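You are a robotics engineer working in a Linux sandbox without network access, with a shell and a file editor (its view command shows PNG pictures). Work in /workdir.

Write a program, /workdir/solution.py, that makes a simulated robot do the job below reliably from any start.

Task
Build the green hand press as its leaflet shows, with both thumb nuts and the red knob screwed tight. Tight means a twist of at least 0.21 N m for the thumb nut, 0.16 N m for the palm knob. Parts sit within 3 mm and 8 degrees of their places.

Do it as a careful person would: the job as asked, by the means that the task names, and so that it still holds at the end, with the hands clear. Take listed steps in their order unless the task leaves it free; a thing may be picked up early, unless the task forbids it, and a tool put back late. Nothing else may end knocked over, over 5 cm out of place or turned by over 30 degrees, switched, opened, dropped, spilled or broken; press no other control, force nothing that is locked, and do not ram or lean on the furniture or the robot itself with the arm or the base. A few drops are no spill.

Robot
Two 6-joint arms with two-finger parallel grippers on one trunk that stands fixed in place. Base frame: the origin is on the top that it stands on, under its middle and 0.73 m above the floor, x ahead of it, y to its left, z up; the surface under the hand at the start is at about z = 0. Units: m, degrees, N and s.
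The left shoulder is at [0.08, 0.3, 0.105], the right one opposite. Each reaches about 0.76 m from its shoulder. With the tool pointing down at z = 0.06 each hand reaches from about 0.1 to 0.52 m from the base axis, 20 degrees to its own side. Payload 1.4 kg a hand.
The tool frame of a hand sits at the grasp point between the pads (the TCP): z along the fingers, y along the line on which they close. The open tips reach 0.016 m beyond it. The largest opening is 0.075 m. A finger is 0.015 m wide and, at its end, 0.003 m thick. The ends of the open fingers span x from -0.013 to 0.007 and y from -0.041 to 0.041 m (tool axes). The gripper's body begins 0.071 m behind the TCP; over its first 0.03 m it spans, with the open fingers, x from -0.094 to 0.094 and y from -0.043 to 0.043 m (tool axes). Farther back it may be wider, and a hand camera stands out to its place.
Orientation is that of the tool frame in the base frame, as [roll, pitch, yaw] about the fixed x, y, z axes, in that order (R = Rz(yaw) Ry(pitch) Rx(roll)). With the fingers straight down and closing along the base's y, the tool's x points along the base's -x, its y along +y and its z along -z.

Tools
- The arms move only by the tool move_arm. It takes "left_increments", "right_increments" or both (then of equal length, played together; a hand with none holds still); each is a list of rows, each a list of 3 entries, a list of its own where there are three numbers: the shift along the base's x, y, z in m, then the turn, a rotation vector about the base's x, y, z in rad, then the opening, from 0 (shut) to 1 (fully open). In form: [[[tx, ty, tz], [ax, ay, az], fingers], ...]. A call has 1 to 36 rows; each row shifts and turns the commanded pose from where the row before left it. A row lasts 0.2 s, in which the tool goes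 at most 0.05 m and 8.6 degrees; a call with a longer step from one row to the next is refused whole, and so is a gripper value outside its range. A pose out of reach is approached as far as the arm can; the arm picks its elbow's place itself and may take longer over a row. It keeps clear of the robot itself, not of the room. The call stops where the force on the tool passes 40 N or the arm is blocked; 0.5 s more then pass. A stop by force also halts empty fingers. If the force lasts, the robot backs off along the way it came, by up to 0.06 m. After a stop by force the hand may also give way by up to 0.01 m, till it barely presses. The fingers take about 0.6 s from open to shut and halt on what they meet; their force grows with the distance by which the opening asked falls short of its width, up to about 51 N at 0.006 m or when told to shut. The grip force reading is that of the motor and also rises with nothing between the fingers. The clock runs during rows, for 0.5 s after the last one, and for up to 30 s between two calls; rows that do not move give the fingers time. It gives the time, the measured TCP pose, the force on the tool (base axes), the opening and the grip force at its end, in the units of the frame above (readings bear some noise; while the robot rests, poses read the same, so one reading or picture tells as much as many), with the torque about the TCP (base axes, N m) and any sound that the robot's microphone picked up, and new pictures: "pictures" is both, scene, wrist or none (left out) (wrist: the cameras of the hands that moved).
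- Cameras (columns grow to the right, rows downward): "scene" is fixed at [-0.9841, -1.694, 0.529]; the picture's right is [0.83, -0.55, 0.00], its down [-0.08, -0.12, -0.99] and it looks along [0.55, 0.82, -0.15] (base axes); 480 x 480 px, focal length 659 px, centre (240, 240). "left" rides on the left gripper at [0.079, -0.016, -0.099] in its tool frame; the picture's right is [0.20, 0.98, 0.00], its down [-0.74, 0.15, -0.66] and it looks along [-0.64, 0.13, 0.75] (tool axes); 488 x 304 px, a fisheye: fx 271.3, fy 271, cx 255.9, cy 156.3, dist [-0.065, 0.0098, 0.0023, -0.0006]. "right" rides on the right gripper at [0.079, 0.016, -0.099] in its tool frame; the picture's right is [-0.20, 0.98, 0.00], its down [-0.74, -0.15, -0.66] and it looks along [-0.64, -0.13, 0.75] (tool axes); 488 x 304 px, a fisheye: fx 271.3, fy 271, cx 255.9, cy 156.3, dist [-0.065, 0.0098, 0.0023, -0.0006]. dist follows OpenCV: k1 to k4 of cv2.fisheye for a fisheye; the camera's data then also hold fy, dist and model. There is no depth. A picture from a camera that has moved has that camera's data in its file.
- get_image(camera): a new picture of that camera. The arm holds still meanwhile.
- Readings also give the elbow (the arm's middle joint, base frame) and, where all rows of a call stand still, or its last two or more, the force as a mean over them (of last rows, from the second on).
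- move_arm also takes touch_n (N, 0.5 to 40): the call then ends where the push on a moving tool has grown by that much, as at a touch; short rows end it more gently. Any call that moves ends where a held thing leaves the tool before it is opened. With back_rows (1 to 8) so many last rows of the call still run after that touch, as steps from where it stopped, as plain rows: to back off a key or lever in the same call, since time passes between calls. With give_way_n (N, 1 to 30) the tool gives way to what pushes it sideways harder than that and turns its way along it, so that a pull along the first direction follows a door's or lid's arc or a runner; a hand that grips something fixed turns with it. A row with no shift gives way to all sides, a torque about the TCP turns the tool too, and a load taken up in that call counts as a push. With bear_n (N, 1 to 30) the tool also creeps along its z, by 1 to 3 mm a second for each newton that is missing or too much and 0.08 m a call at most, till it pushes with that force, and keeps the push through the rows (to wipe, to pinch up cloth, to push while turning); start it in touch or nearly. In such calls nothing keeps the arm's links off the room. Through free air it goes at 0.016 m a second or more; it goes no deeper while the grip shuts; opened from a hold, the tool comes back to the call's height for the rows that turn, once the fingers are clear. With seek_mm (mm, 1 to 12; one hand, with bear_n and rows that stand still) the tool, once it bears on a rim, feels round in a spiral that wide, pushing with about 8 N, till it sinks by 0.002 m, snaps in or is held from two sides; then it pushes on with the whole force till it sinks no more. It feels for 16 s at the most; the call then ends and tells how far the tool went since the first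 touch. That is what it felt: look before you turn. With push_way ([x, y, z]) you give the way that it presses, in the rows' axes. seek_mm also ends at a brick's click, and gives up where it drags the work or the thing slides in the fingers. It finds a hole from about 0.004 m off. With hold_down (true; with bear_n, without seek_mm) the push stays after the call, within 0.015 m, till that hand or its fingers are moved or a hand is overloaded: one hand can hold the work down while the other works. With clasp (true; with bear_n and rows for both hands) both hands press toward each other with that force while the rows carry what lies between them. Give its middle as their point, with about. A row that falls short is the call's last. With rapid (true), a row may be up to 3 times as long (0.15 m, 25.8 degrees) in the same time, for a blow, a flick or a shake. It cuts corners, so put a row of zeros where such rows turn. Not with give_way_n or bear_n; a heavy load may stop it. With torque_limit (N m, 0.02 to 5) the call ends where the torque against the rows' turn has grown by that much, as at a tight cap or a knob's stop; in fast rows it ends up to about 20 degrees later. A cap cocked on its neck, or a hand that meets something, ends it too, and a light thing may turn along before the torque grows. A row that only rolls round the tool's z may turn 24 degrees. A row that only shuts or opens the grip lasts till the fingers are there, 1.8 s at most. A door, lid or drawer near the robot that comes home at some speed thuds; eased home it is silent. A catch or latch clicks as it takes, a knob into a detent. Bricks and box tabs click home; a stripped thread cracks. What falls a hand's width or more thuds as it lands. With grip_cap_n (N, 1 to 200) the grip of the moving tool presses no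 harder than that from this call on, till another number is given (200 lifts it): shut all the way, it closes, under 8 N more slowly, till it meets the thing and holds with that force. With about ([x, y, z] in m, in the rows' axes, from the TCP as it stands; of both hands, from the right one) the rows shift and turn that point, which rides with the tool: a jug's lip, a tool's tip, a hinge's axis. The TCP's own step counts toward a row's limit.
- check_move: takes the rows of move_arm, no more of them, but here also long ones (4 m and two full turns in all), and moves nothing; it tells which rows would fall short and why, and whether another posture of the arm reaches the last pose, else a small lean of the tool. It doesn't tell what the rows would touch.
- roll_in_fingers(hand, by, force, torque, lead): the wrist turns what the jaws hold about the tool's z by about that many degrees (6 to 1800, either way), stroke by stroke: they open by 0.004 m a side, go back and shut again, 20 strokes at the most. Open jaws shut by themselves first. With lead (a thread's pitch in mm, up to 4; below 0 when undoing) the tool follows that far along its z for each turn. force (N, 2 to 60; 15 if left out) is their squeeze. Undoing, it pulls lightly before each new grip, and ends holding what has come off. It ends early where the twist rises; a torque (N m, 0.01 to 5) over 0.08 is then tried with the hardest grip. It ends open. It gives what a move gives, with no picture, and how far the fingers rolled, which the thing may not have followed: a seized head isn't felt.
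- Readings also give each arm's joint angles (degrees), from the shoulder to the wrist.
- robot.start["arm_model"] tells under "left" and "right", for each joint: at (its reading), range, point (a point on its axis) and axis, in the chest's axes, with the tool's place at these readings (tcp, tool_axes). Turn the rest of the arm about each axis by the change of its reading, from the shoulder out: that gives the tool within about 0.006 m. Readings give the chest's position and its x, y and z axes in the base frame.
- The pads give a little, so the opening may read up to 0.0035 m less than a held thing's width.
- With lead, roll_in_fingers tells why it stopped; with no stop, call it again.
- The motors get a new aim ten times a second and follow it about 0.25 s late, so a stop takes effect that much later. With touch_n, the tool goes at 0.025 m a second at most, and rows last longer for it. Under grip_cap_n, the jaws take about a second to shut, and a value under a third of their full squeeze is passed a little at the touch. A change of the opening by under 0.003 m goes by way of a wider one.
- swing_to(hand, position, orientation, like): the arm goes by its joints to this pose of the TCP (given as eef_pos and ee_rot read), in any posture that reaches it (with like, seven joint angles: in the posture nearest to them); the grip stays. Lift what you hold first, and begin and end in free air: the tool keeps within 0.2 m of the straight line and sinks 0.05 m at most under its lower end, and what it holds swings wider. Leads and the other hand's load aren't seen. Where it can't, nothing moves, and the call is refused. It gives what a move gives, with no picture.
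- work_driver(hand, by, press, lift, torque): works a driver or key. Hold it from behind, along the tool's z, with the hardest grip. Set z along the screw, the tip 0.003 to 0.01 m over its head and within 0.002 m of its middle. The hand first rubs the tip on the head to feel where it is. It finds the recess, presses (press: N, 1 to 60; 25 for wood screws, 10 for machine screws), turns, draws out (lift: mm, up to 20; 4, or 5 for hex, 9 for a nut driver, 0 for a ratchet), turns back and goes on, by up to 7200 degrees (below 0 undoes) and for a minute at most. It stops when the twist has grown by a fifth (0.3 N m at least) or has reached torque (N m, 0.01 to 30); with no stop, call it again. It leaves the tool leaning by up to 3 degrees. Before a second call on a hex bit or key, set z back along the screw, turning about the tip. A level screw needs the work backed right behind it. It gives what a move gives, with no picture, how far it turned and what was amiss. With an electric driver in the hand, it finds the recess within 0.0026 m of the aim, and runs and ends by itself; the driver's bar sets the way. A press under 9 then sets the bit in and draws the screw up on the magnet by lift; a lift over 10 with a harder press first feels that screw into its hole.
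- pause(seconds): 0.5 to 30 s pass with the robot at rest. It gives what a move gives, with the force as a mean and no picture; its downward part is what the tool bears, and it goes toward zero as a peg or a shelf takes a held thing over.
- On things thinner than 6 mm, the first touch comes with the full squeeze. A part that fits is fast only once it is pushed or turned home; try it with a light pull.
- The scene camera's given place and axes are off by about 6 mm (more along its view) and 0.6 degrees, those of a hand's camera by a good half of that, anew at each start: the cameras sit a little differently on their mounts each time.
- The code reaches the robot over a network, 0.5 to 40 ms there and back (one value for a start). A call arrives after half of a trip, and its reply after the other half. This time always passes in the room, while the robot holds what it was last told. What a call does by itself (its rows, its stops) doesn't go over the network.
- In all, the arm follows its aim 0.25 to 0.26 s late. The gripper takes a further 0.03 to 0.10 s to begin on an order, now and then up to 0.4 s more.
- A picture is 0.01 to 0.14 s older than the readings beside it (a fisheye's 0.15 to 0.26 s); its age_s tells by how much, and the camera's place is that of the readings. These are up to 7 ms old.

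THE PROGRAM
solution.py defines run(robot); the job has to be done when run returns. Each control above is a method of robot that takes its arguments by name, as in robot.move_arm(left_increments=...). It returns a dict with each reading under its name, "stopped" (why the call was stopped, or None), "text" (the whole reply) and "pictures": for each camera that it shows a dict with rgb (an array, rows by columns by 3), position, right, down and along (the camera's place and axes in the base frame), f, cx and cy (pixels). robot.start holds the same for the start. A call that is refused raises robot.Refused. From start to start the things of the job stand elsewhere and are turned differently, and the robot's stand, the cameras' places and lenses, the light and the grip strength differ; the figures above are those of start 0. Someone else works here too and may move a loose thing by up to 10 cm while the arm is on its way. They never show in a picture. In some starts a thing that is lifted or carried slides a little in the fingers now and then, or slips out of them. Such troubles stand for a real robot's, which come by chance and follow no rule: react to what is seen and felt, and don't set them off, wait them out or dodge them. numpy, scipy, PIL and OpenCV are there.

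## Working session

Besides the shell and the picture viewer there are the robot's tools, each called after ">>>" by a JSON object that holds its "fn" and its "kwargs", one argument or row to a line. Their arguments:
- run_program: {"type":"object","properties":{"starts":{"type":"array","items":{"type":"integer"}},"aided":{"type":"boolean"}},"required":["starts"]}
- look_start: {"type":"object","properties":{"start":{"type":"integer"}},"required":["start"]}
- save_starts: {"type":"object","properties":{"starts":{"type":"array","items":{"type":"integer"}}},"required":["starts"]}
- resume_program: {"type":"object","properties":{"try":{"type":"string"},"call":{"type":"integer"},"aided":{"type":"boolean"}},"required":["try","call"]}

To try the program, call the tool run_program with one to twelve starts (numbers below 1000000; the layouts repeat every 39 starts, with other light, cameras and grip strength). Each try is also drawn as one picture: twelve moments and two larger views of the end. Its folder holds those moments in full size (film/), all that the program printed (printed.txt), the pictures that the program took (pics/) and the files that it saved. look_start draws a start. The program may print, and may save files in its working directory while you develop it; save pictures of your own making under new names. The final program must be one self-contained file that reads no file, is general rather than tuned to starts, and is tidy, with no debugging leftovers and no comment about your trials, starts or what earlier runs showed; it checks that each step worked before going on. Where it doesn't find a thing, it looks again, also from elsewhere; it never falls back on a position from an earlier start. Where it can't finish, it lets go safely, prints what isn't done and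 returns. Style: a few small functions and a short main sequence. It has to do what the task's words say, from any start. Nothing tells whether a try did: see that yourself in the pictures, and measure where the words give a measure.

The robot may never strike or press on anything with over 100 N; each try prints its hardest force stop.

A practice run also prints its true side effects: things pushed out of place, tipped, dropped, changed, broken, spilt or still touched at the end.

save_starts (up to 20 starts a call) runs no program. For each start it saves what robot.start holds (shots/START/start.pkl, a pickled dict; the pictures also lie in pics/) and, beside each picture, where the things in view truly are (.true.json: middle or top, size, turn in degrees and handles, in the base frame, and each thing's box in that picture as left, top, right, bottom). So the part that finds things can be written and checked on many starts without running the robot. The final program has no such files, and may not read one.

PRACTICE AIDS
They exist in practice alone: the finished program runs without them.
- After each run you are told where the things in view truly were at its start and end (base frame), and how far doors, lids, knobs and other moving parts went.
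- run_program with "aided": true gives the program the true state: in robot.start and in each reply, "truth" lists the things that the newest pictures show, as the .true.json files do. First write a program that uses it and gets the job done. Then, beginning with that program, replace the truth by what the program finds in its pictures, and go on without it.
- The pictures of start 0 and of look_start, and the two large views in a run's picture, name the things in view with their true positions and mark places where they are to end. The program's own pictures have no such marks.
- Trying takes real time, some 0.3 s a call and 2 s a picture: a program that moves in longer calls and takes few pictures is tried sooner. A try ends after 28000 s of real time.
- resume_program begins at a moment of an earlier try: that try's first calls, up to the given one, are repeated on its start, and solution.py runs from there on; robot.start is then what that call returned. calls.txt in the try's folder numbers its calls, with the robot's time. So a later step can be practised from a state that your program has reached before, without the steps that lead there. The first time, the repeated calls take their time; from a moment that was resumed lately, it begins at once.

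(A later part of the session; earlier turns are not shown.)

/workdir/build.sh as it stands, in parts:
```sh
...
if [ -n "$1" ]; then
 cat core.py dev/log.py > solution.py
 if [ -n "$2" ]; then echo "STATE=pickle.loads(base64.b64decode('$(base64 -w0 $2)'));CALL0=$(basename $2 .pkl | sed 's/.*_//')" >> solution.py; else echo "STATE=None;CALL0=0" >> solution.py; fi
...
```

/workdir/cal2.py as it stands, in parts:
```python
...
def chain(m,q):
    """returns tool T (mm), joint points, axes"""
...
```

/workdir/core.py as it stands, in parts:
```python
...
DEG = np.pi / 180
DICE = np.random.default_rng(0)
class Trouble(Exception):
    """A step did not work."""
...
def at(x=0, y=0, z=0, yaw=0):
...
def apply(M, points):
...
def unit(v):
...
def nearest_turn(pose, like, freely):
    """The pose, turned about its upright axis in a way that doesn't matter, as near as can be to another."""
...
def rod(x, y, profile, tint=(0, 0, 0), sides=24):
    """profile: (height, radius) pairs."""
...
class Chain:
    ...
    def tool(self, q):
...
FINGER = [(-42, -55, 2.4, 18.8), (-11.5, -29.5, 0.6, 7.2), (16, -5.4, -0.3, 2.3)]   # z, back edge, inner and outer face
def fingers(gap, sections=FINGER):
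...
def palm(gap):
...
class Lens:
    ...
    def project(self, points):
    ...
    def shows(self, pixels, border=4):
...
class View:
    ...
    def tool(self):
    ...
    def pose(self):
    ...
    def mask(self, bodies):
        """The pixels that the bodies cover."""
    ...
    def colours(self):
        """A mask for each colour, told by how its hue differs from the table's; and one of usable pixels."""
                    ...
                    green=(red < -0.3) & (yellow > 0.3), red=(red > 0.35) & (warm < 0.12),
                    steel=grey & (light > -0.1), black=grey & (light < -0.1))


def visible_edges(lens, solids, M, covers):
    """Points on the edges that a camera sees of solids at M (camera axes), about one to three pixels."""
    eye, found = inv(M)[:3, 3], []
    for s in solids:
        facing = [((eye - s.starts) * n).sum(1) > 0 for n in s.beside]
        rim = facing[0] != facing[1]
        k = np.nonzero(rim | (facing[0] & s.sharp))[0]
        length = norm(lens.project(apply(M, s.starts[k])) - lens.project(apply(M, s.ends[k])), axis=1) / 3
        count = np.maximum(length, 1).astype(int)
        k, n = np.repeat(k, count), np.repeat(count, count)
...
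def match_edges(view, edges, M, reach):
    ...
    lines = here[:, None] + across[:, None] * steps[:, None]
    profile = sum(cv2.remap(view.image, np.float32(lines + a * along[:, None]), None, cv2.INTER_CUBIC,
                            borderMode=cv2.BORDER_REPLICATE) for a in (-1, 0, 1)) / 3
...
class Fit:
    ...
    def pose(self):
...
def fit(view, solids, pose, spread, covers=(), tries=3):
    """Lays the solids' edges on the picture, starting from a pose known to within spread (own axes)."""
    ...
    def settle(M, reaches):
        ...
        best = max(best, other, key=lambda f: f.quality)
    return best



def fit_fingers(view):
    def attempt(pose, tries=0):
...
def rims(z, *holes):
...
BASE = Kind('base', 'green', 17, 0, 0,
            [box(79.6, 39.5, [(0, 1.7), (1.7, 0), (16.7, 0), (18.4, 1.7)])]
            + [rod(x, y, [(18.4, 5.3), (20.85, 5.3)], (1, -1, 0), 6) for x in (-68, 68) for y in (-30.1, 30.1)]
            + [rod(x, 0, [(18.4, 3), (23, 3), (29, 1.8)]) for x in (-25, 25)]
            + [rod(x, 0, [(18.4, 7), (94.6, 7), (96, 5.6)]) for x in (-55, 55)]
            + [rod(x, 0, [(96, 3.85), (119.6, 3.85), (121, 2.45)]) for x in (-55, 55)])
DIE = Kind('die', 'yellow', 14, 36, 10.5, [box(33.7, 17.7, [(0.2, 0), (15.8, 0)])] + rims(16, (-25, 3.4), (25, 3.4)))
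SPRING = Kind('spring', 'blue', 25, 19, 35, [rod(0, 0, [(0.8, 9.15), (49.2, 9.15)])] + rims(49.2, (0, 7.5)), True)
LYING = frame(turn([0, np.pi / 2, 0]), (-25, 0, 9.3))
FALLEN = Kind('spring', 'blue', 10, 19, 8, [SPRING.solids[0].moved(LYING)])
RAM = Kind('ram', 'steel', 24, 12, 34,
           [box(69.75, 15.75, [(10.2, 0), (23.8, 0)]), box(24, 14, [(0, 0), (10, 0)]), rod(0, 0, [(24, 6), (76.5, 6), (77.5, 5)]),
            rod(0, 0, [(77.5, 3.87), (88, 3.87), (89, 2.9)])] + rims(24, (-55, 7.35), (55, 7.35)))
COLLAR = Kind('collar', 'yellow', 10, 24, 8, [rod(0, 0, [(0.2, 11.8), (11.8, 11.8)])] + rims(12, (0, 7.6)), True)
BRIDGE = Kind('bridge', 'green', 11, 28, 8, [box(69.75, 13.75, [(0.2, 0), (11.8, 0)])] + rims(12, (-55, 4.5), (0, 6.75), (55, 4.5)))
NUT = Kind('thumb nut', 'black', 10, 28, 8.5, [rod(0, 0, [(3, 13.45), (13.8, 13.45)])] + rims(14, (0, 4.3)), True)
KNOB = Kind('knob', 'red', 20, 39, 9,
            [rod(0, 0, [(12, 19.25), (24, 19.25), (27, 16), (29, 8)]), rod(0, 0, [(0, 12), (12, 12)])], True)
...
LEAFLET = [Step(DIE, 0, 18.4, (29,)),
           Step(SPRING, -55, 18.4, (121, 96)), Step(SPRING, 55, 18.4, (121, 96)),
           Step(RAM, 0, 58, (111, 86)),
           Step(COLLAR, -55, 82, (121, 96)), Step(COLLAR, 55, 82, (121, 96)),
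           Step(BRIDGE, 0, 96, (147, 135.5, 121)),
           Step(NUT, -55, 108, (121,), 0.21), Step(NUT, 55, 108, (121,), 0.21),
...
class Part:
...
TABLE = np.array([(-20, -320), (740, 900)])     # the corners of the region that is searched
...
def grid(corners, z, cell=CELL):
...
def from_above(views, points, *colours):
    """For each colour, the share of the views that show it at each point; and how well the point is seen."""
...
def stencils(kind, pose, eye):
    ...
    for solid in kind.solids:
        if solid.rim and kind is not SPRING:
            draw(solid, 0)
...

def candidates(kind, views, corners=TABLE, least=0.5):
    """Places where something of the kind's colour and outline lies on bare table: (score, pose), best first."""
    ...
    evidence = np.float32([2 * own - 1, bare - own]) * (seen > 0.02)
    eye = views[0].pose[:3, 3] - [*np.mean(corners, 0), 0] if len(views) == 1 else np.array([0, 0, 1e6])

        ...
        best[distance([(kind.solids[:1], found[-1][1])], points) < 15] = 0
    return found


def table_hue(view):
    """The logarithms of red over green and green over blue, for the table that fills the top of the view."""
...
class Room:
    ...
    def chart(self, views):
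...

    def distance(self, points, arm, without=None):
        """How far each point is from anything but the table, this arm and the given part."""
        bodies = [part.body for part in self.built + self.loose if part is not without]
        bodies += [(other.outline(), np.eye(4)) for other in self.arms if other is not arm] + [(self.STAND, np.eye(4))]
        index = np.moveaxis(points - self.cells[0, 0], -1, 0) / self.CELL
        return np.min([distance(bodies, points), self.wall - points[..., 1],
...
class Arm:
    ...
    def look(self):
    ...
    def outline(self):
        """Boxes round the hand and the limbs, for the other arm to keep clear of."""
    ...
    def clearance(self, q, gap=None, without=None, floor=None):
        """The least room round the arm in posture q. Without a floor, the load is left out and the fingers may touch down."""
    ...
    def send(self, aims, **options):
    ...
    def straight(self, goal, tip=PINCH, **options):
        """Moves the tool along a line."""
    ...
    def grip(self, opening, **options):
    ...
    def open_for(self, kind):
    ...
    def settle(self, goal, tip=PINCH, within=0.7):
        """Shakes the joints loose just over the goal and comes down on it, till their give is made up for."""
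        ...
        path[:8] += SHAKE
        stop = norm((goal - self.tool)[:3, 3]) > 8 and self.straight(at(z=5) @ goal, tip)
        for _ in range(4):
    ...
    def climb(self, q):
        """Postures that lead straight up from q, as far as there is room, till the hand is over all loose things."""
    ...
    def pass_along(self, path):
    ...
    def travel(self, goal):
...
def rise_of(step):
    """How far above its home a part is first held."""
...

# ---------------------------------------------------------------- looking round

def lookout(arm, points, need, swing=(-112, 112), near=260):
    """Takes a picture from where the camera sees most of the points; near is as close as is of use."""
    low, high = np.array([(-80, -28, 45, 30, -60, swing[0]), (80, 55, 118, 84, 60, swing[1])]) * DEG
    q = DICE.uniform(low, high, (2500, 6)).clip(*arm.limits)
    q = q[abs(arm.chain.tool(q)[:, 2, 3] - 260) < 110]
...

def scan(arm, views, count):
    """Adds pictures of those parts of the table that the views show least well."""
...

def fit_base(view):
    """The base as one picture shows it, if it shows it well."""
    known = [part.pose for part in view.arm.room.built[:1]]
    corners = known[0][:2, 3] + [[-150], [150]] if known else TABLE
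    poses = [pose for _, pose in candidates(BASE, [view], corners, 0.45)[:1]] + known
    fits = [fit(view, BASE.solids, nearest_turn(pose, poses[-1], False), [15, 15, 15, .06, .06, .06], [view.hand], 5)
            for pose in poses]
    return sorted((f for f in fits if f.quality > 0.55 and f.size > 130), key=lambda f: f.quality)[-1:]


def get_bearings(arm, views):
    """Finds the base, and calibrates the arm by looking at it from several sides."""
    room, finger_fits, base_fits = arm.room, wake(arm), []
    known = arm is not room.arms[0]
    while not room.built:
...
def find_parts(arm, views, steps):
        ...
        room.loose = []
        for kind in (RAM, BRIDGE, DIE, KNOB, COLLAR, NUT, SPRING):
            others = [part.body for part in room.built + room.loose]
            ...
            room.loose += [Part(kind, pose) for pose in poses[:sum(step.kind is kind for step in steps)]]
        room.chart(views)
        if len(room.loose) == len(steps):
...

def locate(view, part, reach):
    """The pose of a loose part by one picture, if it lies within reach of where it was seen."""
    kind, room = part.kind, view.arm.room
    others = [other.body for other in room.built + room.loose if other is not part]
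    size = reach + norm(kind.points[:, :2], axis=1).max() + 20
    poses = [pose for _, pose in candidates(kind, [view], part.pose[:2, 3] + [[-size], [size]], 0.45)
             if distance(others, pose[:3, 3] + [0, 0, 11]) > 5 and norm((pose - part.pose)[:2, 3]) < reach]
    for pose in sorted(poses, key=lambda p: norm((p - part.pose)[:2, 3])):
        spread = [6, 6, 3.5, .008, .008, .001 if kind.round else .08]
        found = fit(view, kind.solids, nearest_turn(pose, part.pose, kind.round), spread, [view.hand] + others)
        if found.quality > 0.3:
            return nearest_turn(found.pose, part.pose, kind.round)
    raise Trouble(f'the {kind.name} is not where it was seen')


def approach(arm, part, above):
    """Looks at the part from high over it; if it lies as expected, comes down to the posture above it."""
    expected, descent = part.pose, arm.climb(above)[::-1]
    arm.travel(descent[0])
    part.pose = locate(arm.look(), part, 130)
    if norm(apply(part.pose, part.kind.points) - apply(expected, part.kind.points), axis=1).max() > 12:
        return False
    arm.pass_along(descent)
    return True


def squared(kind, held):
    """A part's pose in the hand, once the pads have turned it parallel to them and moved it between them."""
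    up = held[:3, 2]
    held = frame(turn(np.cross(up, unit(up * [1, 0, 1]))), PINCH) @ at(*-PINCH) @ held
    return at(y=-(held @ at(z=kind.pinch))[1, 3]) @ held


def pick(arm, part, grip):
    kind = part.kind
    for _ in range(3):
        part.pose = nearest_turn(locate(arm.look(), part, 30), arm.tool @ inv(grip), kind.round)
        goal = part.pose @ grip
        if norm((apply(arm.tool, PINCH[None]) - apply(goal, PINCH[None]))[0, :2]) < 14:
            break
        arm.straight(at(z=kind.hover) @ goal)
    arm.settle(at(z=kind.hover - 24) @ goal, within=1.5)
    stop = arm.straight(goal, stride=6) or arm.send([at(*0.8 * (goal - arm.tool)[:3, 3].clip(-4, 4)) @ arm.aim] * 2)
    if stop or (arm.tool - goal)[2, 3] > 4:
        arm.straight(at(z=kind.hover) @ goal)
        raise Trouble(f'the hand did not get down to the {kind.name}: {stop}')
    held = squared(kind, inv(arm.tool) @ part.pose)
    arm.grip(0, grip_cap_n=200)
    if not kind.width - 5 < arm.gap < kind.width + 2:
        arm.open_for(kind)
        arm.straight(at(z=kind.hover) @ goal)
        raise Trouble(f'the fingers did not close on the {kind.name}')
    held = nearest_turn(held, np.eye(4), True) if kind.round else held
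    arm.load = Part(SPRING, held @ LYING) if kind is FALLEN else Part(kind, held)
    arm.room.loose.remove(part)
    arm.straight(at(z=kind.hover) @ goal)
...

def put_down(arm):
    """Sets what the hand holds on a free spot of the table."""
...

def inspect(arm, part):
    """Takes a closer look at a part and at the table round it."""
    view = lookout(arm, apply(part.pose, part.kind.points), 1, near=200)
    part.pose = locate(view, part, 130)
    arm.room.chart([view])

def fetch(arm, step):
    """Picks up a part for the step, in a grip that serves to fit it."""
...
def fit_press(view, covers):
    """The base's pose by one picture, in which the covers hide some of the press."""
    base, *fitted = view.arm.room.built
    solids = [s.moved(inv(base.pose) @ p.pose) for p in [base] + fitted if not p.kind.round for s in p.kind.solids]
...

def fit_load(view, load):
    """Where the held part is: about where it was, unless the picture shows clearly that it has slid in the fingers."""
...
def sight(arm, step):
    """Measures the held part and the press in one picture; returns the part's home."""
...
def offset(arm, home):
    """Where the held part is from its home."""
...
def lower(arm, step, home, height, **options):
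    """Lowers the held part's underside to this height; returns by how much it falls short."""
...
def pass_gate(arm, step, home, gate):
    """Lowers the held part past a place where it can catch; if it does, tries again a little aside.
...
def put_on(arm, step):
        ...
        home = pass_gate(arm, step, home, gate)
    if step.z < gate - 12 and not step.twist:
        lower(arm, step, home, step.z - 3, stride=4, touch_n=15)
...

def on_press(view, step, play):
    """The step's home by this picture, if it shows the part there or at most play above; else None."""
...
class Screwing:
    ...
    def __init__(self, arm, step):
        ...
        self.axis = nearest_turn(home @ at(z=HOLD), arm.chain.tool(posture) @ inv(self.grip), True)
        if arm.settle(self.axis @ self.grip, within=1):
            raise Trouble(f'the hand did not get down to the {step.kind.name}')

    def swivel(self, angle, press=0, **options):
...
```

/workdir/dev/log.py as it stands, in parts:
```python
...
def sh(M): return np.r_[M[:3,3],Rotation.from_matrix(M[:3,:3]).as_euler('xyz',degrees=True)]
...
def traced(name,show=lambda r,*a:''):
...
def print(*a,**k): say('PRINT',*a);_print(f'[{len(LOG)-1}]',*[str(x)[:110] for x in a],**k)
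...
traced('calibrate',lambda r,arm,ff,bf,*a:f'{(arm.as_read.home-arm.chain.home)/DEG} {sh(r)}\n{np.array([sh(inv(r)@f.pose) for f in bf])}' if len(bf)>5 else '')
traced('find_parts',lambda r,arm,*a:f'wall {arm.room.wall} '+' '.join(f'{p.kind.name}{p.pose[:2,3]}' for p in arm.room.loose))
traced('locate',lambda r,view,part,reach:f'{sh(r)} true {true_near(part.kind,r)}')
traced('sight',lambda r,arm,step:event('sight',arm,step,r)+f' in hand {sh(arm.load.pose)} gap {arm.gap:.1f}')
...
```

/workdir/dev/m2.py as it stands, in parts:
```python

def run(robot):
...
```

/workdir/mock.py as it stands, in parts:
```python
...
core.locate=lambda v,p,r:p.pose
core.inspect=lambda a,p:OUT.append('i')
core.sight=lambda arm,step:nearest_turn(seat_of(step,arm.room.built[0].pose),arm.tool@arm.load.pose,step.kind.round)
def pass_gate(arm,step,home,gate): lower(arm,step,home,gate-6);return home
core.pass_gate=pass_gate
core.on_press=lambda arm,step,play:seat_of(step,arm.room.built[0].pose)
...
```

View /workdir/tmp/a.png

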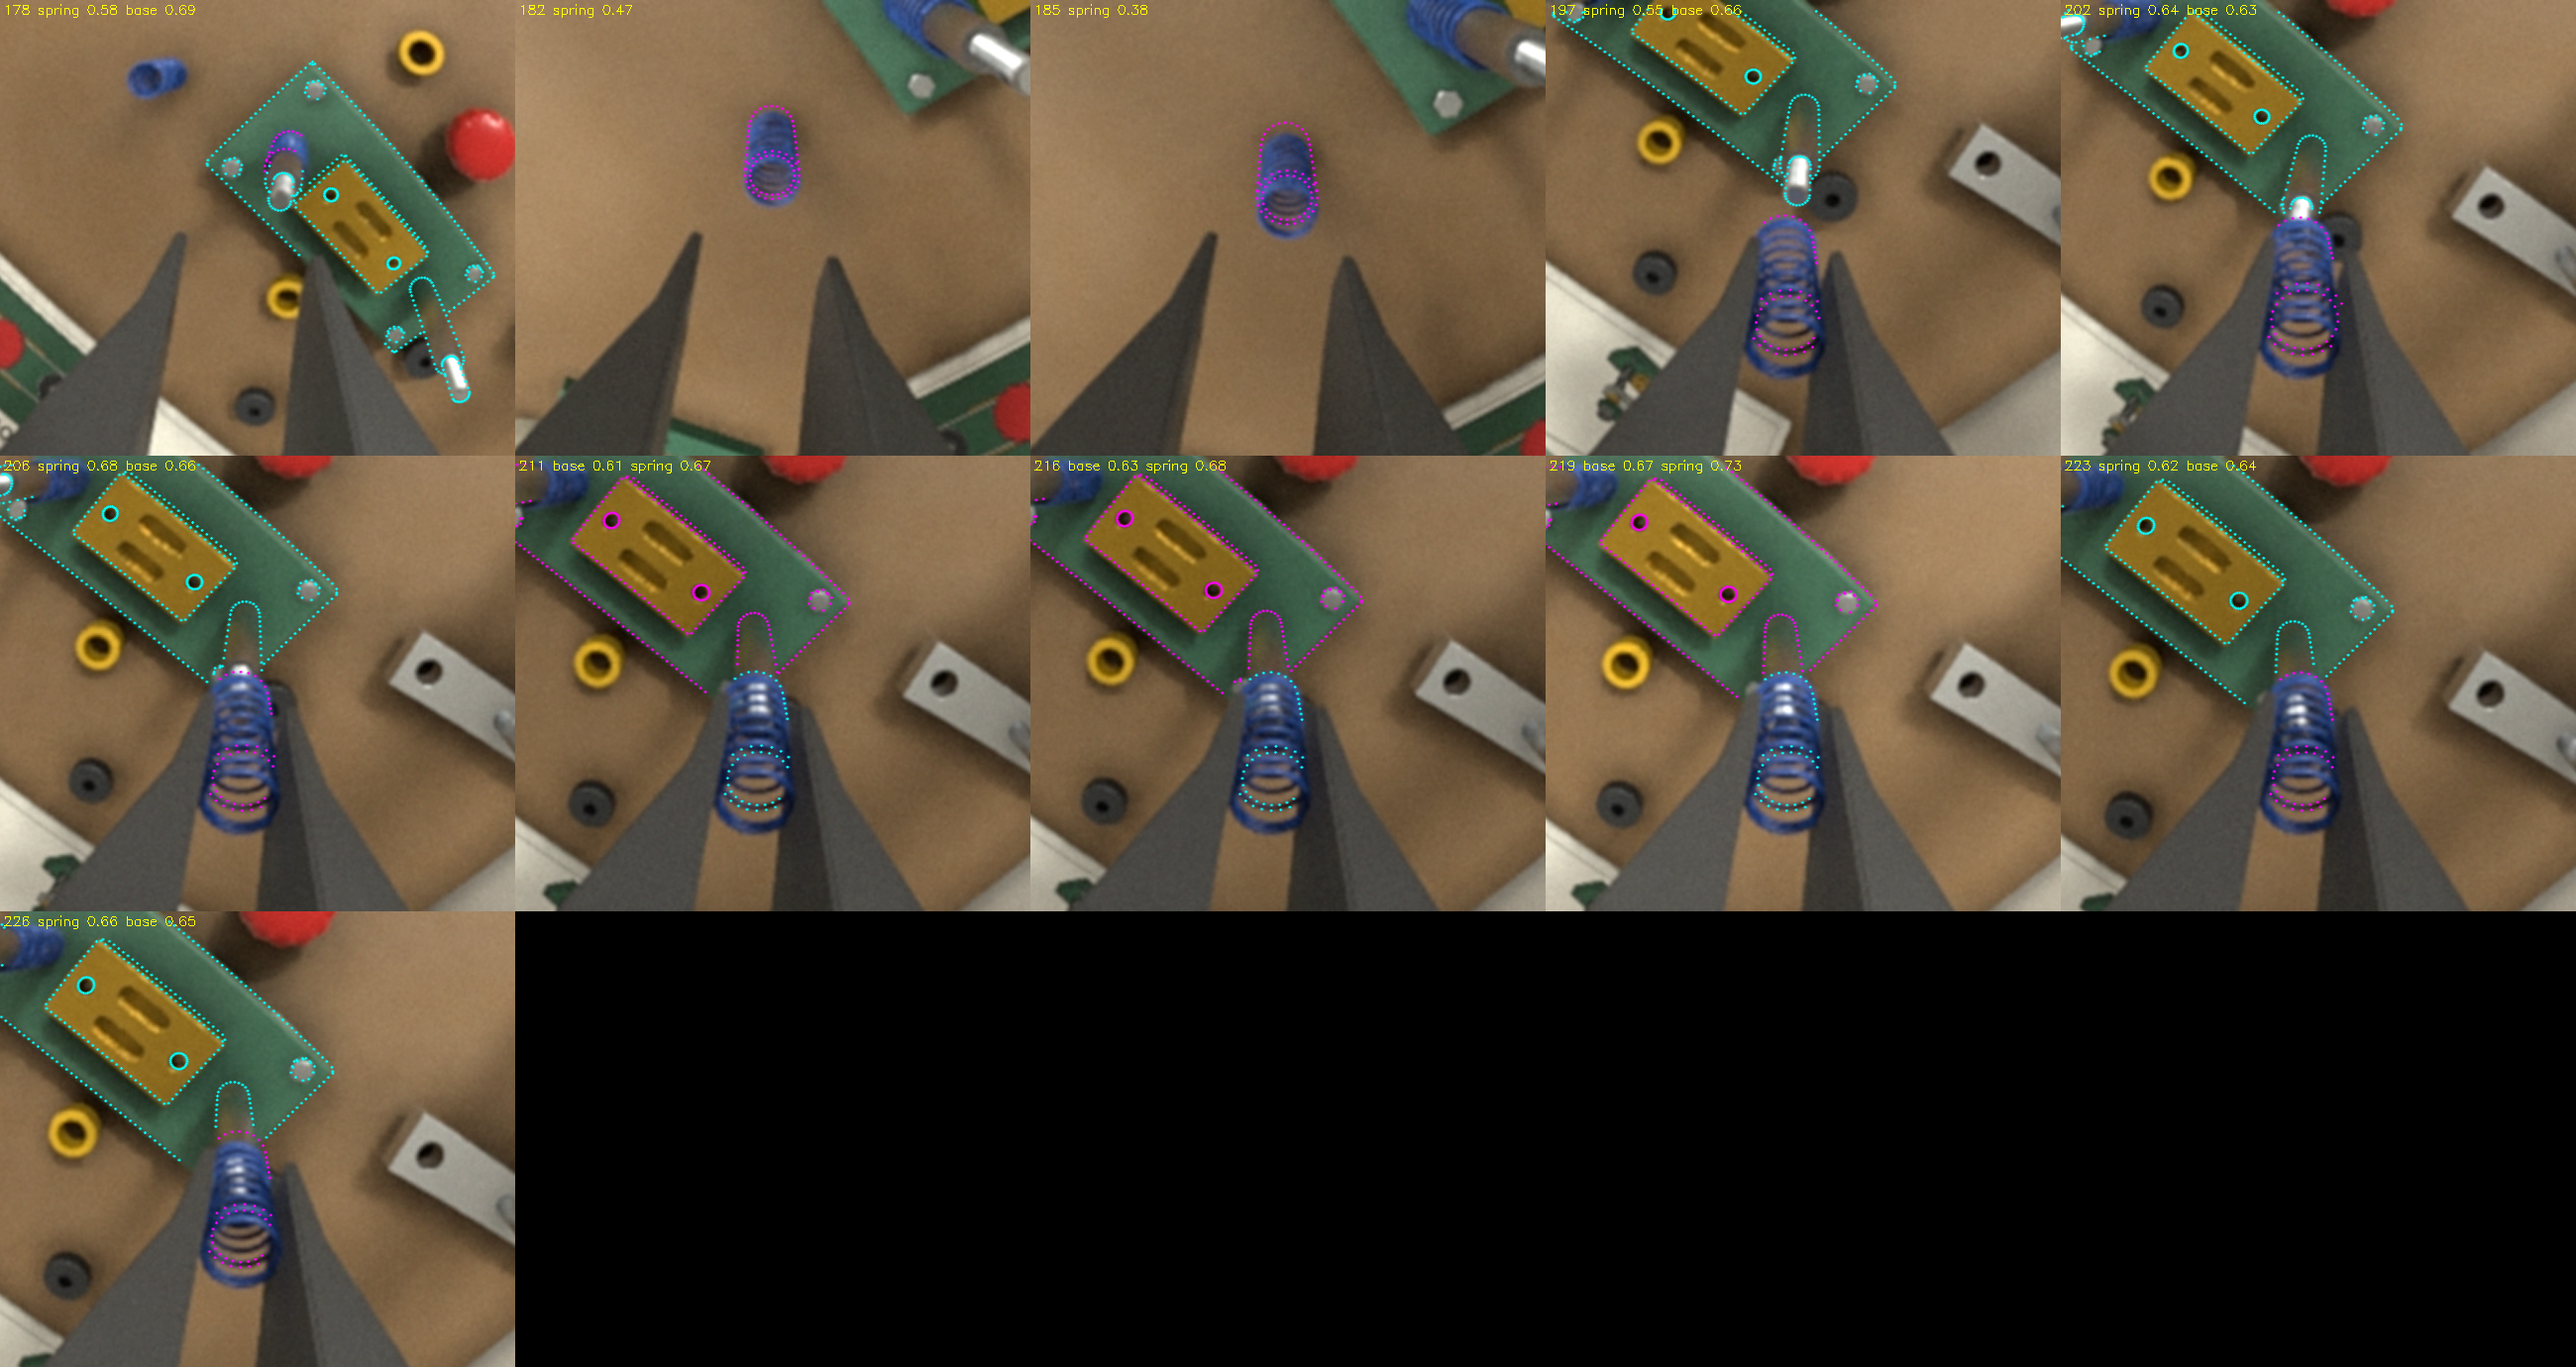

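```bash
cd /workdir && export OMP_NUM_THREADS=1
./lg.sh 030_start5 'xxx' 170 | awk -F'[][]' '$2>=284 && $2<=332' | grep -v 'fit ram'; python3 - <<'EOF'
from dv2 import *
L=load('030_start5');P=[(i,p) for i,p in pics(L,'right') if i>0]
mont([p['rgb'][:,:,::-1] for i,p in P],'tmp/a.png',4,.9,[str(i) for i,p in P])
EOF
```

```text
[292] find_parts wall 447.5 ram[640. -267.5] bridge[187.5 182.5] knob[280. 295] collar[435. 17.5] collar[377.5 232.5] thumb nut[370. -210] thumb nut[415. 80]
[293] choose_grip ram [640. -267.5] merit -50.0 pitch 0 at [-0.71 0.71 44] q [-44.44 63. 30.92 74.48 -1.08 -2.67] direct False
[293] inspect ram 516.6
[296] locate [641.01 -274.3 -0.48 -0.02 0.03 -0.16] true [531, 391, 45], -180.0, 0
[296] choose_grip ram [641.01 -274.3 ] merit -50.0 pitch 0 at [-0.71 0.71 44] q [-44.72 63.01 30.92 74.42 -1.1 -2.52] direct False
[296] pass_over ram 527.1
[297] choose_grip ram [641.01 -274.3 ] merit 11.8 pitch 50 at [-5.87 5.87 41.68] q [11.41 54.76 30.69 61.29 -39.74 -44.23] direct False
[311] fit base q0.13 n252 moved [-1.31 -5.5 -10.53 -0.81 -1.73 -1.84]
[314] fit base q0.28 n254 moved [4.59 2.24 -1.08 -0.91 -0.23 2.87]
[317] fit base q0.30 n235 moved [4.58 -3.77 -11.62 -2.98 -0.32 3.57]
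[320] fit base q0.23 n278 moved [1.36 -6.21 -0.72 -1.54 0.39 1.08]
[323] fit base q0.23 n252 moved [1.36 -2.72 -4.43 -1.48 -0.42 -1.9 ]
[326] fit base q0.16 n311 moved [7.24 -3.53 -4.03 0.22 -1.38 1.08]
[329] fit base q0.16 n369 moved [2.63 -3.27 -3.97 0.15 0.77 1.63]
[329] PRINT the base could not be measured
[329] take_stock ram 595.7
[329] retire 595.7
```

View /workdir/tmp/a.png

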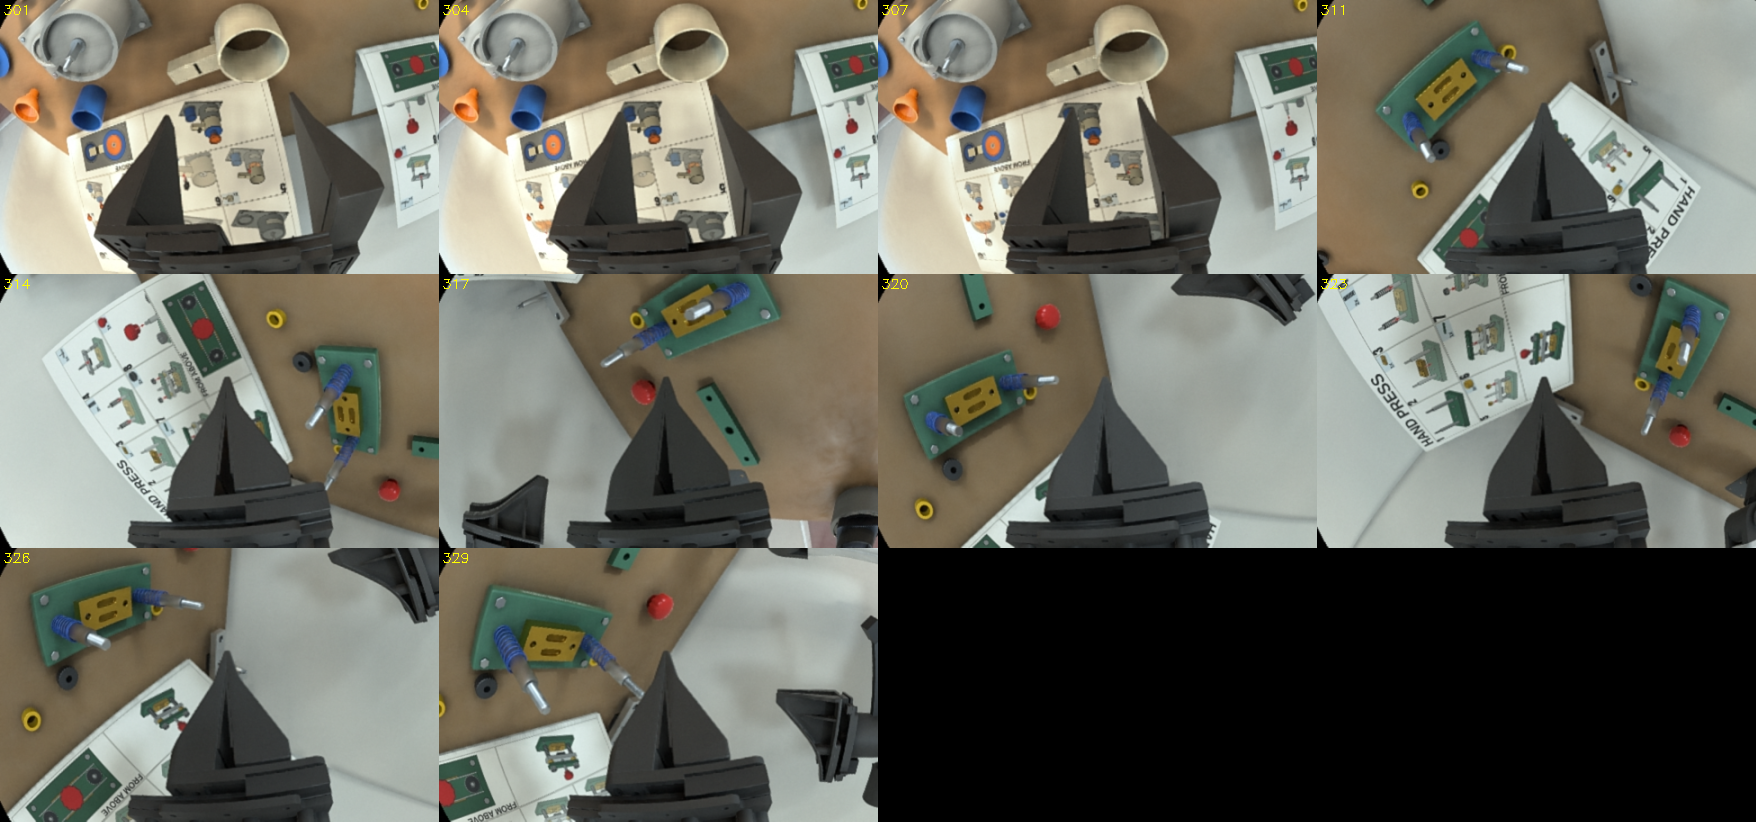

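```bash
cd /workdir && export OMP_NUM_THREADS=1 && cat > st1.py <<'EOF'
from mock import *
R=[]
for s in range(39):
    room=make(s)
    R+=[np.r_[p.pose[:2,3]-room.built[0].pose[:2,3],p.pose[:2,3]] for p in room.loose]
R=np.array(R);print(len(R),R.min(0),R.max(0),np.sort(norm(R[:,:2],axis=1))[-12:])
EOF
python3 st1.py; cat runs/030*/dev.txt runs/026*/dev.txt | grep -B1 'locate' | grep 'fit ' | awk '{k=$3; for(i=1;i<=NF;i++) if($i ~ /^q0/) q[k]=q[k]" "substr($i,3)} END{for(k in q) print k, q[k]}'
```

```text
384 [-264. -344.   85. -206.] [241. 299. 590. 761.] [315.32 317.69 319.94 322.53 323.4  324.68 326.2  328.16 333.26 336.72 343.42 344.64]
die  .99 .98 .83 .87 .84 .93 .97 .88 .86 .80 .83 .58 .79 .99 .90 .87 .93 .96 .92 .97 .97
thumb  .73 .71 .79 .67 .86 .69 .74 .76 .71 .86 .82 .58 .85 .64 .62 .34 .32 .52 .63 .60 .31 .41
knob  .80 .75 .71 .61 .88 .75
bridge  .98 .50 .91 .61 .93 .96 .98 .98 .99
ram  .74 .73 .34 .87 .87 .78 .79
spring  .77 .74 .71 .80 .75 .80 .63 .72 .69 .55 .67 .61 .47 .38 .37 .38 .42 .36 .36 .76 .63 .81 .54 .81 .82 .75 .70 .76 .74 .78 .67 .68 .77
collar  .86 .88 .84 .85 .87 .89 .85 .86 .96 .96 .80 .79 .88 .87
```

```bash
cd /workdir && export OMP_NUM_THREADS=1 && cat > /tmp/e.py <<'EOF'
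import sys;sys.path.insert(0,'/workdir')
from ed import *
f='src/30_view.py'
sub(f,'''                    steel=grey & (light > -0.1), black=grey & (light < -0.1))
''','''                    steel=grey & (light > -0.1), black=grey & (light < -0.1))

    @cached_property
    def plain(self):
        """The image with the springs filled in, so that only their outlines are left."""
        wide, narrow = (cv2.getStructuringElement(cv2.MORPH_ELLIPSE, (size, size)) for size in (17, 5))
        inside = cv2.erode(cv2.morphologyEx(np.uint8(self.colours['blue']), cv2.MORPH_CLOSE, wide), narrow)
        blue = np.float32(self.colours['blue'])[..., None]
        paint = cv2.blur(self.image * blue, (19, 19)) / (cv2.blur(blue, (19, 19))[..., None] + 1e-6)
        share = cv2.GaussianBlur(np.float32(inside), (0, 0), 0.8)[..., None]
        return self.image + share * (paint - self.image)
''')
sub(f,"cv2.remap(view.image, np.float32(lines","cv2.remap(view.plain, np.float32(lines")
sub(f,"    return best\n\n\n\ndef","    return best\n\n\ndef")
f='src/40_parts.py'
sub(f,"[rod(0, 0, [(0.8, 9.15), (49.2, 9.15)])] + rims(49.2, (0, 7.5)), True)\n","[rod(0, 0, [(0.8, 9.15), (49.2, 9.15)])], True)\nSPRING.solids[0].sharp[:] = False       # only its outline is fitted\n")
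sub(f,"        if solid.rim and kind is not SPRING:","        if solid.rim:")
block(f,"def candidates(","    eye = views[0]",'''def candidates(kind, views, corners=TABLE, least=0.5, others=(), backdrop=0):
    """Places clear of the others where something has the kind's colour and outline: (score, pose), best first.

    Bare table round it counts in full, any other backdrop as given.
    """
    points = grid(corners, kind.level)
    own, bare, seen = from_above(views, points, kind.colour, 'table')
    if kind is SPRING and len(views) > 1:      # it stands tall, so its colour must show at its foot and its top too
        own = np.min([own] + [from_above(views, grid(corners, z), kind.colour)[0] for z in (8, 42)], axis=0)
    evidence = np.float32([2 * own - 1, np.maximum(bare, backdrop) - own]) * (seen > 0.02)
''')
sub(f,'''    return found


def table_hue''','''    core = kind.points * [0.5, 0.5, 0] + [0, 0, 11]
    return [(score, pose) for score, pose in found if distance(others, apply(pose, core)).min() > 1]


def table_hue''')
f='src/45_room.py'
sub(f,'''    def distance(self, points, arm, without=None):
        """How far each point is from anything but the table, this arm and the given part."""
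        bodies = [part.body for part in self.built + self.loose if part is not without]
        bodies += [(other.outline(), np.eye(4)) for other in self.arms if other is not arm] + [(self.STAND, np.eye(4))]
''','''    def bodies(self, without=None):
        return [part.body for part in self.built + self.loose if part is not without] + [(self.STAND, np.eye(4))]

    def press(self):
        """The flat-sided parts of the press as solids in the base's axes, and the round ones as bodies."""
        into_base = inv(self.built[0].pose)
        return ([s.moved(into_base @ p.pose) for p in self.built if not p.kind.round for s in p.kind.solids],
                [p.body for p in self.built if p.kind.round])

    def distance(self, points, arm, without=None):
        """How far each point is from anything but the table, this arm and the given part."""
        bodies = self.bodies(without) + [(other.outline(), np.eye(4)) for other in self.arms if other is not arm]
''')
f='src/50_arm.py'
sub(f,"self.straight(at(z=5) @ goal, tip)","self.straight(at(z=5) @ goal, tip, stride=8)")
f='src/70_look.py'
block(f,"def lookout(","def scan(",'''def in_view(arm, postures, points, border):
    """Which of the points the camera shows from each posture, so many pixels clear of the frame and the hand."""
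    view = arm.view
    pixels = view.lens.project(apply(inv(arm.chain.tool(postures) @ arm.mount), points))
    hand = cv2.dilate(view.mask([(palm(arm.gap) + fingers(arm.gap, FINGER[::2]), view.tool)]), np.ones((2 * border + 1,) * 2))
    return view.lens.shows(pixels, border) & (cv2.remap(hand, np.float32(pixels), None, cv2.INTER_NEAREST) == 0)


def lookout(arm, points, need, swing=(-112, 112), near=260):
    """Takes a picture from where the camera sees most of the points; near is as close as is of use."""
    low, high = np.array([(-80, -28, 45, 30, -60, swing[0]), (80, 55, 118, 84, 60, swing[1])]) * DEG
    q = DICE.uniform(low, high, (2500, 6)).clip(*arm.limits)
    q = q[abs(arm.chain.tool(q)[:, 2, 3] - 260) < 110]
    q = q[arm.clearance(q, floor=110) > 30]
    rays = (arm.chain.tool(q) @ arm.mount)[:, None, :3, 3] - points
    gain = (near / norm(rays, axis=-1).clip(near) * unit(rays)[..., 2]) ** 2 * need
    for best in np.argsort(-(gain * in_view(arm, q, points, 13)).sum(1))[:4] if len(q) else ():
        with suppress(Trouble):
            arm.travel(q[best])
            return arm.look()
    raise Trouble('the camera could not be brought to look')


''')
block(f,"def fit_base(","def get_bearings(",'''def fit_base(view):
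    """The base as one picture shows it, if it shows it well."""
    room, solids = view.arm.room, BASE.solids
    if room.built:
        known, solids = room.built[0].pose, room.press()[0]
        poses = [pose for _, pose in candidates(BASE, [view], known[:2, 3] + [[-150], [150]], 0.1)[:1]] + [known]
    else:
        poses = [pose for _, pose in candidates(BASE, [view], TABLE, 0.45)[:1]]
    fits = [fit(view, solids, nearest_turn(pose, poses[-1], False), [15, 15, 15, .06, .06, .06], [view.hand], 5)
            for pose in poses]
    return sorted((f for f in fits if f.quality > 0.5 and f.size > 130), key=lambda f: f.quality)[-1:]


''')
block(f,"        for kind in (RAM, BRIDGE","        room.chart(views)",'''        for kind in (RAM, BRIDGE, DIE, KNOB, COLLAR, NUT, SPRING, FALLEN):
            missing = sum(s.kind.name == kind.name for s in steps) - sum(p.kind.name == kind.name for p in room.loose)
            found = [(score - 0.003 * max(norm((pose - room.built[0].pose)[:2, 3]) - KIT_SPREAD, 0), pose)
                     for score, pose in (candidates(kind, views, others=room.bodies()) if missing else ())]
            room.loose += [Part(kind, pose) for score, pose in sorted(found, key=lambda f: -f[0])[:missing] if score > 0.5]
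''')
sub(f,"looking round\n\n","looking round\n\nKIT_SPREAD = 350    # things farther than this from the base are likely to belong to something else\n\n\n")
f='src/80_work.py'
block(f,"def locate(","def squared(",'''def locate(view, part, reach):
    """Corrects a loose part's pose by one picture, if it lies within reach of where it was seen."""
    others, found = view.arm.room.bodies(part), []
    for kind in (SPRING, FALLEN) if part.kind.name == SPRING.name else [part.kind]:
        size = reach + norm(kind.points[:, :2], axis=1).max() + 20
        for _, pose in candidates(kind, [view], part.pose[:2, 3] + [[-size], [size]], 0.45, others, 0.5)[:3]:
            spread, moved = [6, 6, 3.5, .008, .008, .001 if kind.round else .08], norm((pose - part.pose)[:2, 3])
            match = fit(view, kind.solids, nearest_turn(pose, part.pose, kind.round), spread, [view.hand] + others)
            if match.quality > 0.3 and moved < reach:
                found.append((match.quality - 0.002 * moved, kind, nearest_turn(match.pose, part.pose, kind.round)))
    if not found:
        raise Trouble(f'the {part.kind.name} is not where it was seen')
    _, part.kind, part.pose = max(found, key=lambda f: f[0])


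def inspect(arm, part):
    """Takes a closer look at a part and at the table round it."""
    view = lookout(arm, apply(part.pose, part.kind.points), 1, near=200)
    locate(view, part, 130)
    arm.room.chart([view])


def approach(arm, part, above):
    """Comes down to the posture above the part, looking on the way; tells whether it still lies as expected."""
    kind, points, descent = part.kind, apply(part.pose, part.kind.points), arm.climb(above)[::-1]
    sees = in_view(arm, descent, points, 4).mean(1) > 0.6

    def unchanged():
        return part.kind is kind and norm(apply(part.pose, kind.points) - points, axis=1).max() < 12

    if not sees[0]:
        inspect(arm, part)
    if unchanged():
        arm.travel(descent[0])
    if unchanged() and sees[0]:
        locate(arm.look(), part, 130)
    if unchanged():
        arm.pass_along(descent)
    if unchanged() and sees[-1]:
        locate(arm.look(), part, 40)
    return unchanged()


def reach_for(arm, kind, goal):
    """Lowers the open fingers round a part."""
    arm.settle(at(z=kind.hover - 24) @ goal, within=1.5)
    stop = arm.straight(goal, stride=6) or arm.send([at(*0.8 * (goal - arm.tool)[:3, 3].clip(-4, 4)) @ arm.aim] * 2)
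    if stop or (arm.tool - goal)[2, 3] > 4:
        let_go(arm, kind, kind.hover)
        raise Trouble(f'the hand did not get down to the {kind.name}')


''')
block(f,"def pick(","def put_down(",'''def pick(arm, part, grip):
    kind = part.kind
    reach_for(arm, kind, part.pose @ grip)
    held = squared(kind, inv(arm.tool) @ part.pose)
    held = nearest_turn(held, np.eye(4), True) if kind.round else held
    arm.grip(0, grip_cap_n=200)
    if not kind.width - 5 < arm.gap < kind.width + 2:
        let_go(arm, kind, kind.hover)
        raise Trouble(f'the fingers did not close on the {kind.name}')
    arm.load = Part(SPRING, held @ LYING) if kind is FALLEN else Part(kind, held)
    arm.room.loose.remove(part)
    arm.straight(at(z=kind.hover) @ part.pose @ grip, stride=10)


def let_go(arm, kind, rise):
    """Opens the fingers and lifts them clear."""
    arm.load = None
    arm.open_for(kind)
    arm.straight(at(z=rise) @ arm.tool, stride=10)


''')
block(f,'def inspect(arm, part):\n    """Takes a closer look at a part and at the table round it."""\n    view = lookout(arm, apply(part.pose, part.kind.points), 1, near=200)\n    part.pose',"def fetch(","")
f='src/85_fit.py'
block(f,"    base, *fitted = view","def fit_load",'''    solids, rounds = view.arm.room.press()
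    return fit(view, solids, view.arm.room.built[0].pose, [4, 4, 3, .008, .008, .01], [view.hand] + covers + rounds).pose


''')
block(f,"    if step.z < gate - 12","def on_press",'''    for attempt in range(3 * (step.z < gate - 12 and not step.twist)):
        lower(arm, step, home, step.z - 3, stride=4, touch_n=15)
        if norm(offset(arm, sight(arm, step))) < 8:
            break
        if attempt == 2:
            raise Trouble(f'the {step.kind.name} did not go home')
        home = pass_gate(arm, step, home, gate)
    let_go(arm, step.kind, rise_of(step) + 10)


''')
sub(f,"""        if arm.settle(self.axis @ self.grip, within=1):
            raise Trouble(f'the hand did not get down to the {step.kind.name}')
""","""        reach_for(arm, step.kind, self.axis @ self.grip)
        arm.settle(self.axis @ self.grip, within=1)
""")
f='dev/log.py'
sub(f,"traced('locate',lambda r,view,part,reach:f'{sh(r)} true {true_near(part.kind,r)}')","traced('locate',lambda r,view,part,reach:f'{\"FALLEN \"*(part.kind is FALLEN)}{sh(part.pose)} true {true_near(part.kind,part.pose)}')")
sub(f,"f'{p.kind.name}{p.pose[:2,3]}'","f'{\"FALLEN\" if p.kind is FALLEN else p.kind.name}{p.pose[:2,3]}'")
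sub('mock.py',"core.inspect=lambda a,p:OUT.append('i')\n","core.inspect=lambda a,p:OUT.append('i')\n_iv=core.in_view\ncore.in_view=lambda arm,q,p,b:(r:=_iv(arm,q,p,b),OUT.append('blind') if r[-1].mean()<=.6 else 0)[0]\n")
EOF
python3 /tmp/e.py; ./build.sh dev/m2.py; cat > of2.py <<'EOF'
# spring fits: locate on all logged locate pictures, and held-spring sights
from dv2 import *
from core import *
import re
for r in sys.argv[1:] if (sys:=__import__('sys')).argv[1:] else []:
    L=load(r);E=pickle.load(open(f'runs/{r}/ev.pkl','rb'));ks=sorted((int(f.split('_')[-1][:-4]),int(f.split('_')[-2])) for f in glob.glob(f'runs/{r}/state_*'))
    print(r);B=None
    for s in(1,2):
        if s>ks[-1][1]: continue
        room=state(r,s);arm=room.arms[0];st=LEAFLET[s];B=room.built[0].pose;rows=[];p=None
        for e in [e for e in E if e['step']==s and e['tag']=='sight' and e['true'] is not None]:
            v=view_at(L,e['i'],arm);arm.look=lambda:v
            if p is None: p=inv(e['tool'])@e['pose'];arm.load=Part(st.kind,nearest_turn(p,np.eye(4),True))
            home=sight(arm,st);pose=arm.tool@arm.load.pose;t=e['true'][0]-(B@at(st.x))[:3,3];ray=unit((pose@at(z=25)-v.pose)[:3,3])
            f=fit(v,SPRING.solids,pose,[.1,.1,.1,.001,.001,.001],[v.hand]+[x.body for x in room.built],0)
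            d=[(P@at(z=25))[:3,3]-H[:3,3]+[0,0,st.z]-t for P,H in((pose,home),(e['pose'],e['home']))]
            rows.append([d[0]@ray,norm(d[0]-ray*(d[0]@ray)),d[1]@ray,norm(d[1]-ray*(d[1]@ray)),f.quality])
        if rows: rows=np.array(rows);print('  held',s,'along new',rows[:,0].round(1),'old',rows[:,2].round(1),'across',rows[:,1].mean().round(1),rows[:,3].mean().round(1),'q',rows[:,4].mean().round(2))
EOF
python3 of2.py 030_start20 030_start18 030_start5 030_start13 026_start0
```

```text
030_start20
  held 1 along new [-0.6  0.5 -0.7 -0.5 -0.5  0.6] old [ 0.3  0.7 -0.3  0.1  3.1 -0.5] across 1.9 1.6 q 0.56
  held 2 along new [4.8 4.  3.6 4.6 3.9 4.  4.2 0.9] old [ 7.5  8.   7.5  8.5  8.2  8.6  9.2 10.2] across 1.4 2.4 q 0.68
030_start18
  held 1 along new [-0.2 -0.5  0.3  0.7  1.   1.   0.6 -1.5] old [-0.2 -1.1 -0.4  0.2  0.3  0.8  0.3  2.3] across 1.9 1.8 q 0.72
030_start5
  held 1 along new [-0.4  1.1  1.7  1.8  1.8  1.9] old [-0.8  0.3  0.6  0.5  0.5  1.5] across 1.2 0.9 q 0.46
  held 2 along new [ 0.3  1.3  1.8  0.6  0.9 -3.3] old [ 1.4 -2.  -1.5 -3.  -2.9 -4. ] across 0.9 0.9 q 0.47
030_start13
  held 1 along new [ 0.8  0.2 -0.3  0.6  0.2 -0.7 -0.7  0.  -4.6] old [ 0.9  0.2 -0.1  0.6 -0.7 -0.9 -1.3 -0.2 -0.5] across 1.2 1.4 q 0.92
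  held 2 along new [ 0.7  0.3  0.1 -0.2 -0.5 -1.9 -0.7 -0.6 -4.5] old [0.8 1.  1.3 1.5 1.3 0.1 1.5 1.8 1.7] across 1.0 0.8 q 0.81
026_start0
  held 1 along new [ 0.5 -0.1 -0.2 -0.1  0.6  0.2  0.7 -4.1] old [0.7 1.  0.7 1.2 1.8 1.4 1.8 0.8] across 1.2 1.2 q 0.57
  held 2 along new [-0.2 -1.7 -1.1 -1.3 -6.3] old [-0.4 -1.8 -0.6 -0.  -0.5] across 1.7 2.4 q 0.43
```

```bash
cd /workdir && export OMP_NUM_THREADS=1 && cat > of3.py <<'EOF'
from dv2 import *
from core import *
ims=[];lab=[]
def crop(v,kind,pose,covers):
    e=visible_edges(v.lens,kind.solids,inv(v.pose)@pose,[(o,inv(v.pose)@N,1.5) for o,N in covers]);uv=v.pixels(apply(pose,e[0]));c=v.pixels(apply(pose,kind.points)).mean(0).astype(int)
    out=[]
    for src in v.rgb,v.plain:
        im=cv2.resize(np.pad(np.uint8((src*1.3).clip(0,255))[:,:,::-1],((60,60),(60,60),(0,0)))[c[1]:c[1]+120,c[0]+25:c[0]+95],None,fx=3,fy=3,interpolation=cv2.INTER_CUBIC);out.append(im)
    for p in uv-c+[35,60]: cv2.circle(im,tuple(((p+.5)*48-8).astype(int)),14,(255,0,255),-1,cv2.LINE_AA,4)
    return np.hstack(out)
for r,s,k in('030_start20',2,1),('030_start5',1,3),('030_start5',2,-1),('026_start0',2,1),('030_start13',1,1),('030_start13',1,-1):
    L=load(r);E=pickle.load(open(f'runs/{r}/ev.pkl','rb'));room=state(r,s);arm=room.arms[0];st=LEAFLET[s]
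    e=[e for e in E if e['step']==s and e['tag']=='sight'][k];v=view_at(L,e['i'],arm);arm.look=lambda:v;arm.load=Part(st.kind,nearest_turn(inv(e['tool'])@e['pose'],np.eye(4),True));sight(arm,st)
    ims.append(crop(v,SPRING,arm.tool@arm.load.pose,[v.hand]+[p.body for p in room.built]));lab.append(f"{r} {e['i']}")
for r,s,i,xy in[('030_start20',2,182,(318,8)),('030_start20',2,185,(318,8)),('030_start18',2,229,(348,487)),('030_start18',2,263,(348,487))]+[('030_start20',2,i,(264,-27)) for i in(438,441,475,501,504)]:
    L=load(r);room=state(r,s);arm=room.arms[0];i=max(k for k in range(i+1) if L[k]['call']=='get_image');v=view_at(L,i,arm);room.loose=[p for p in room.loose if p.kind is not SPRING];p=Part(SPRING,at(xy[0]+5,xy[1]-5))
    q=[]
    import core;F=core.fit
    def spy(v,solids,*a,**k):
        f=F(v,solids,*a,**k);q.append(('U' if solids is SPRING.solids else 'F')+f'{f.quality:.2f}');return f
    core.fit=spy
    try: locate(v,p,130)
    except Trouble as t: print(t)
    core.fit=F
    print(r,i,q,p.kind is FALLEN,sh(p.pose),xy);ims.append(crop(v,p.kind,p.pose,[v.hand]));lab.append(f'{r} {i}')
mont(ims,'tmp/a.png',5,1,lab)
EOF
python3 of3.py
```

```text
030_start20 182 ['U1.00', 'F0.36'] False [319.26   8.08   0.59  -0.13   0.11  -0.  ] (318, 8)
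030_start20 185 ['U0.98', 'F0.33'] False [318.99   9.09   0.6    0.     0.06   0.  ] (318, 8)
030_start18 229 ['U1.00', 'F0.48'] False [348.53 490.75   0.47  -0.03   0.    -0.  ] (348, 487)
030_start18 263 ['U0.89', 'F0.47'] False [348.28 492.21   1.07   0.04   0.07   0.  ] (348, 487)
030_start20 437 ['U0.36', 'F0.79'] True [267.14 -28.3   -0.83  -0.     0.   -48.45] (264, -27)
030_start20 440 ['U0.22', 'F0.80'] True [267.04 -28.05  -1.37  -0.     0.   -48.5 ] (264, -27)
030_start20 475 ['F0.54'] True [266.36 -27.5   -0.51   0.     0.01 -48.21] (264, -27)
030_start20 500 ['U0.27', 'F0.78'] True [268.1  -27.37  -1.23  -0.     0.   -48.35] (264, -27)
030_start20 503 ['U0.34', 'F0.74'] True [267.04 -27.02   0.37  -0.    -0.01 -48.72] (264, -27)
```

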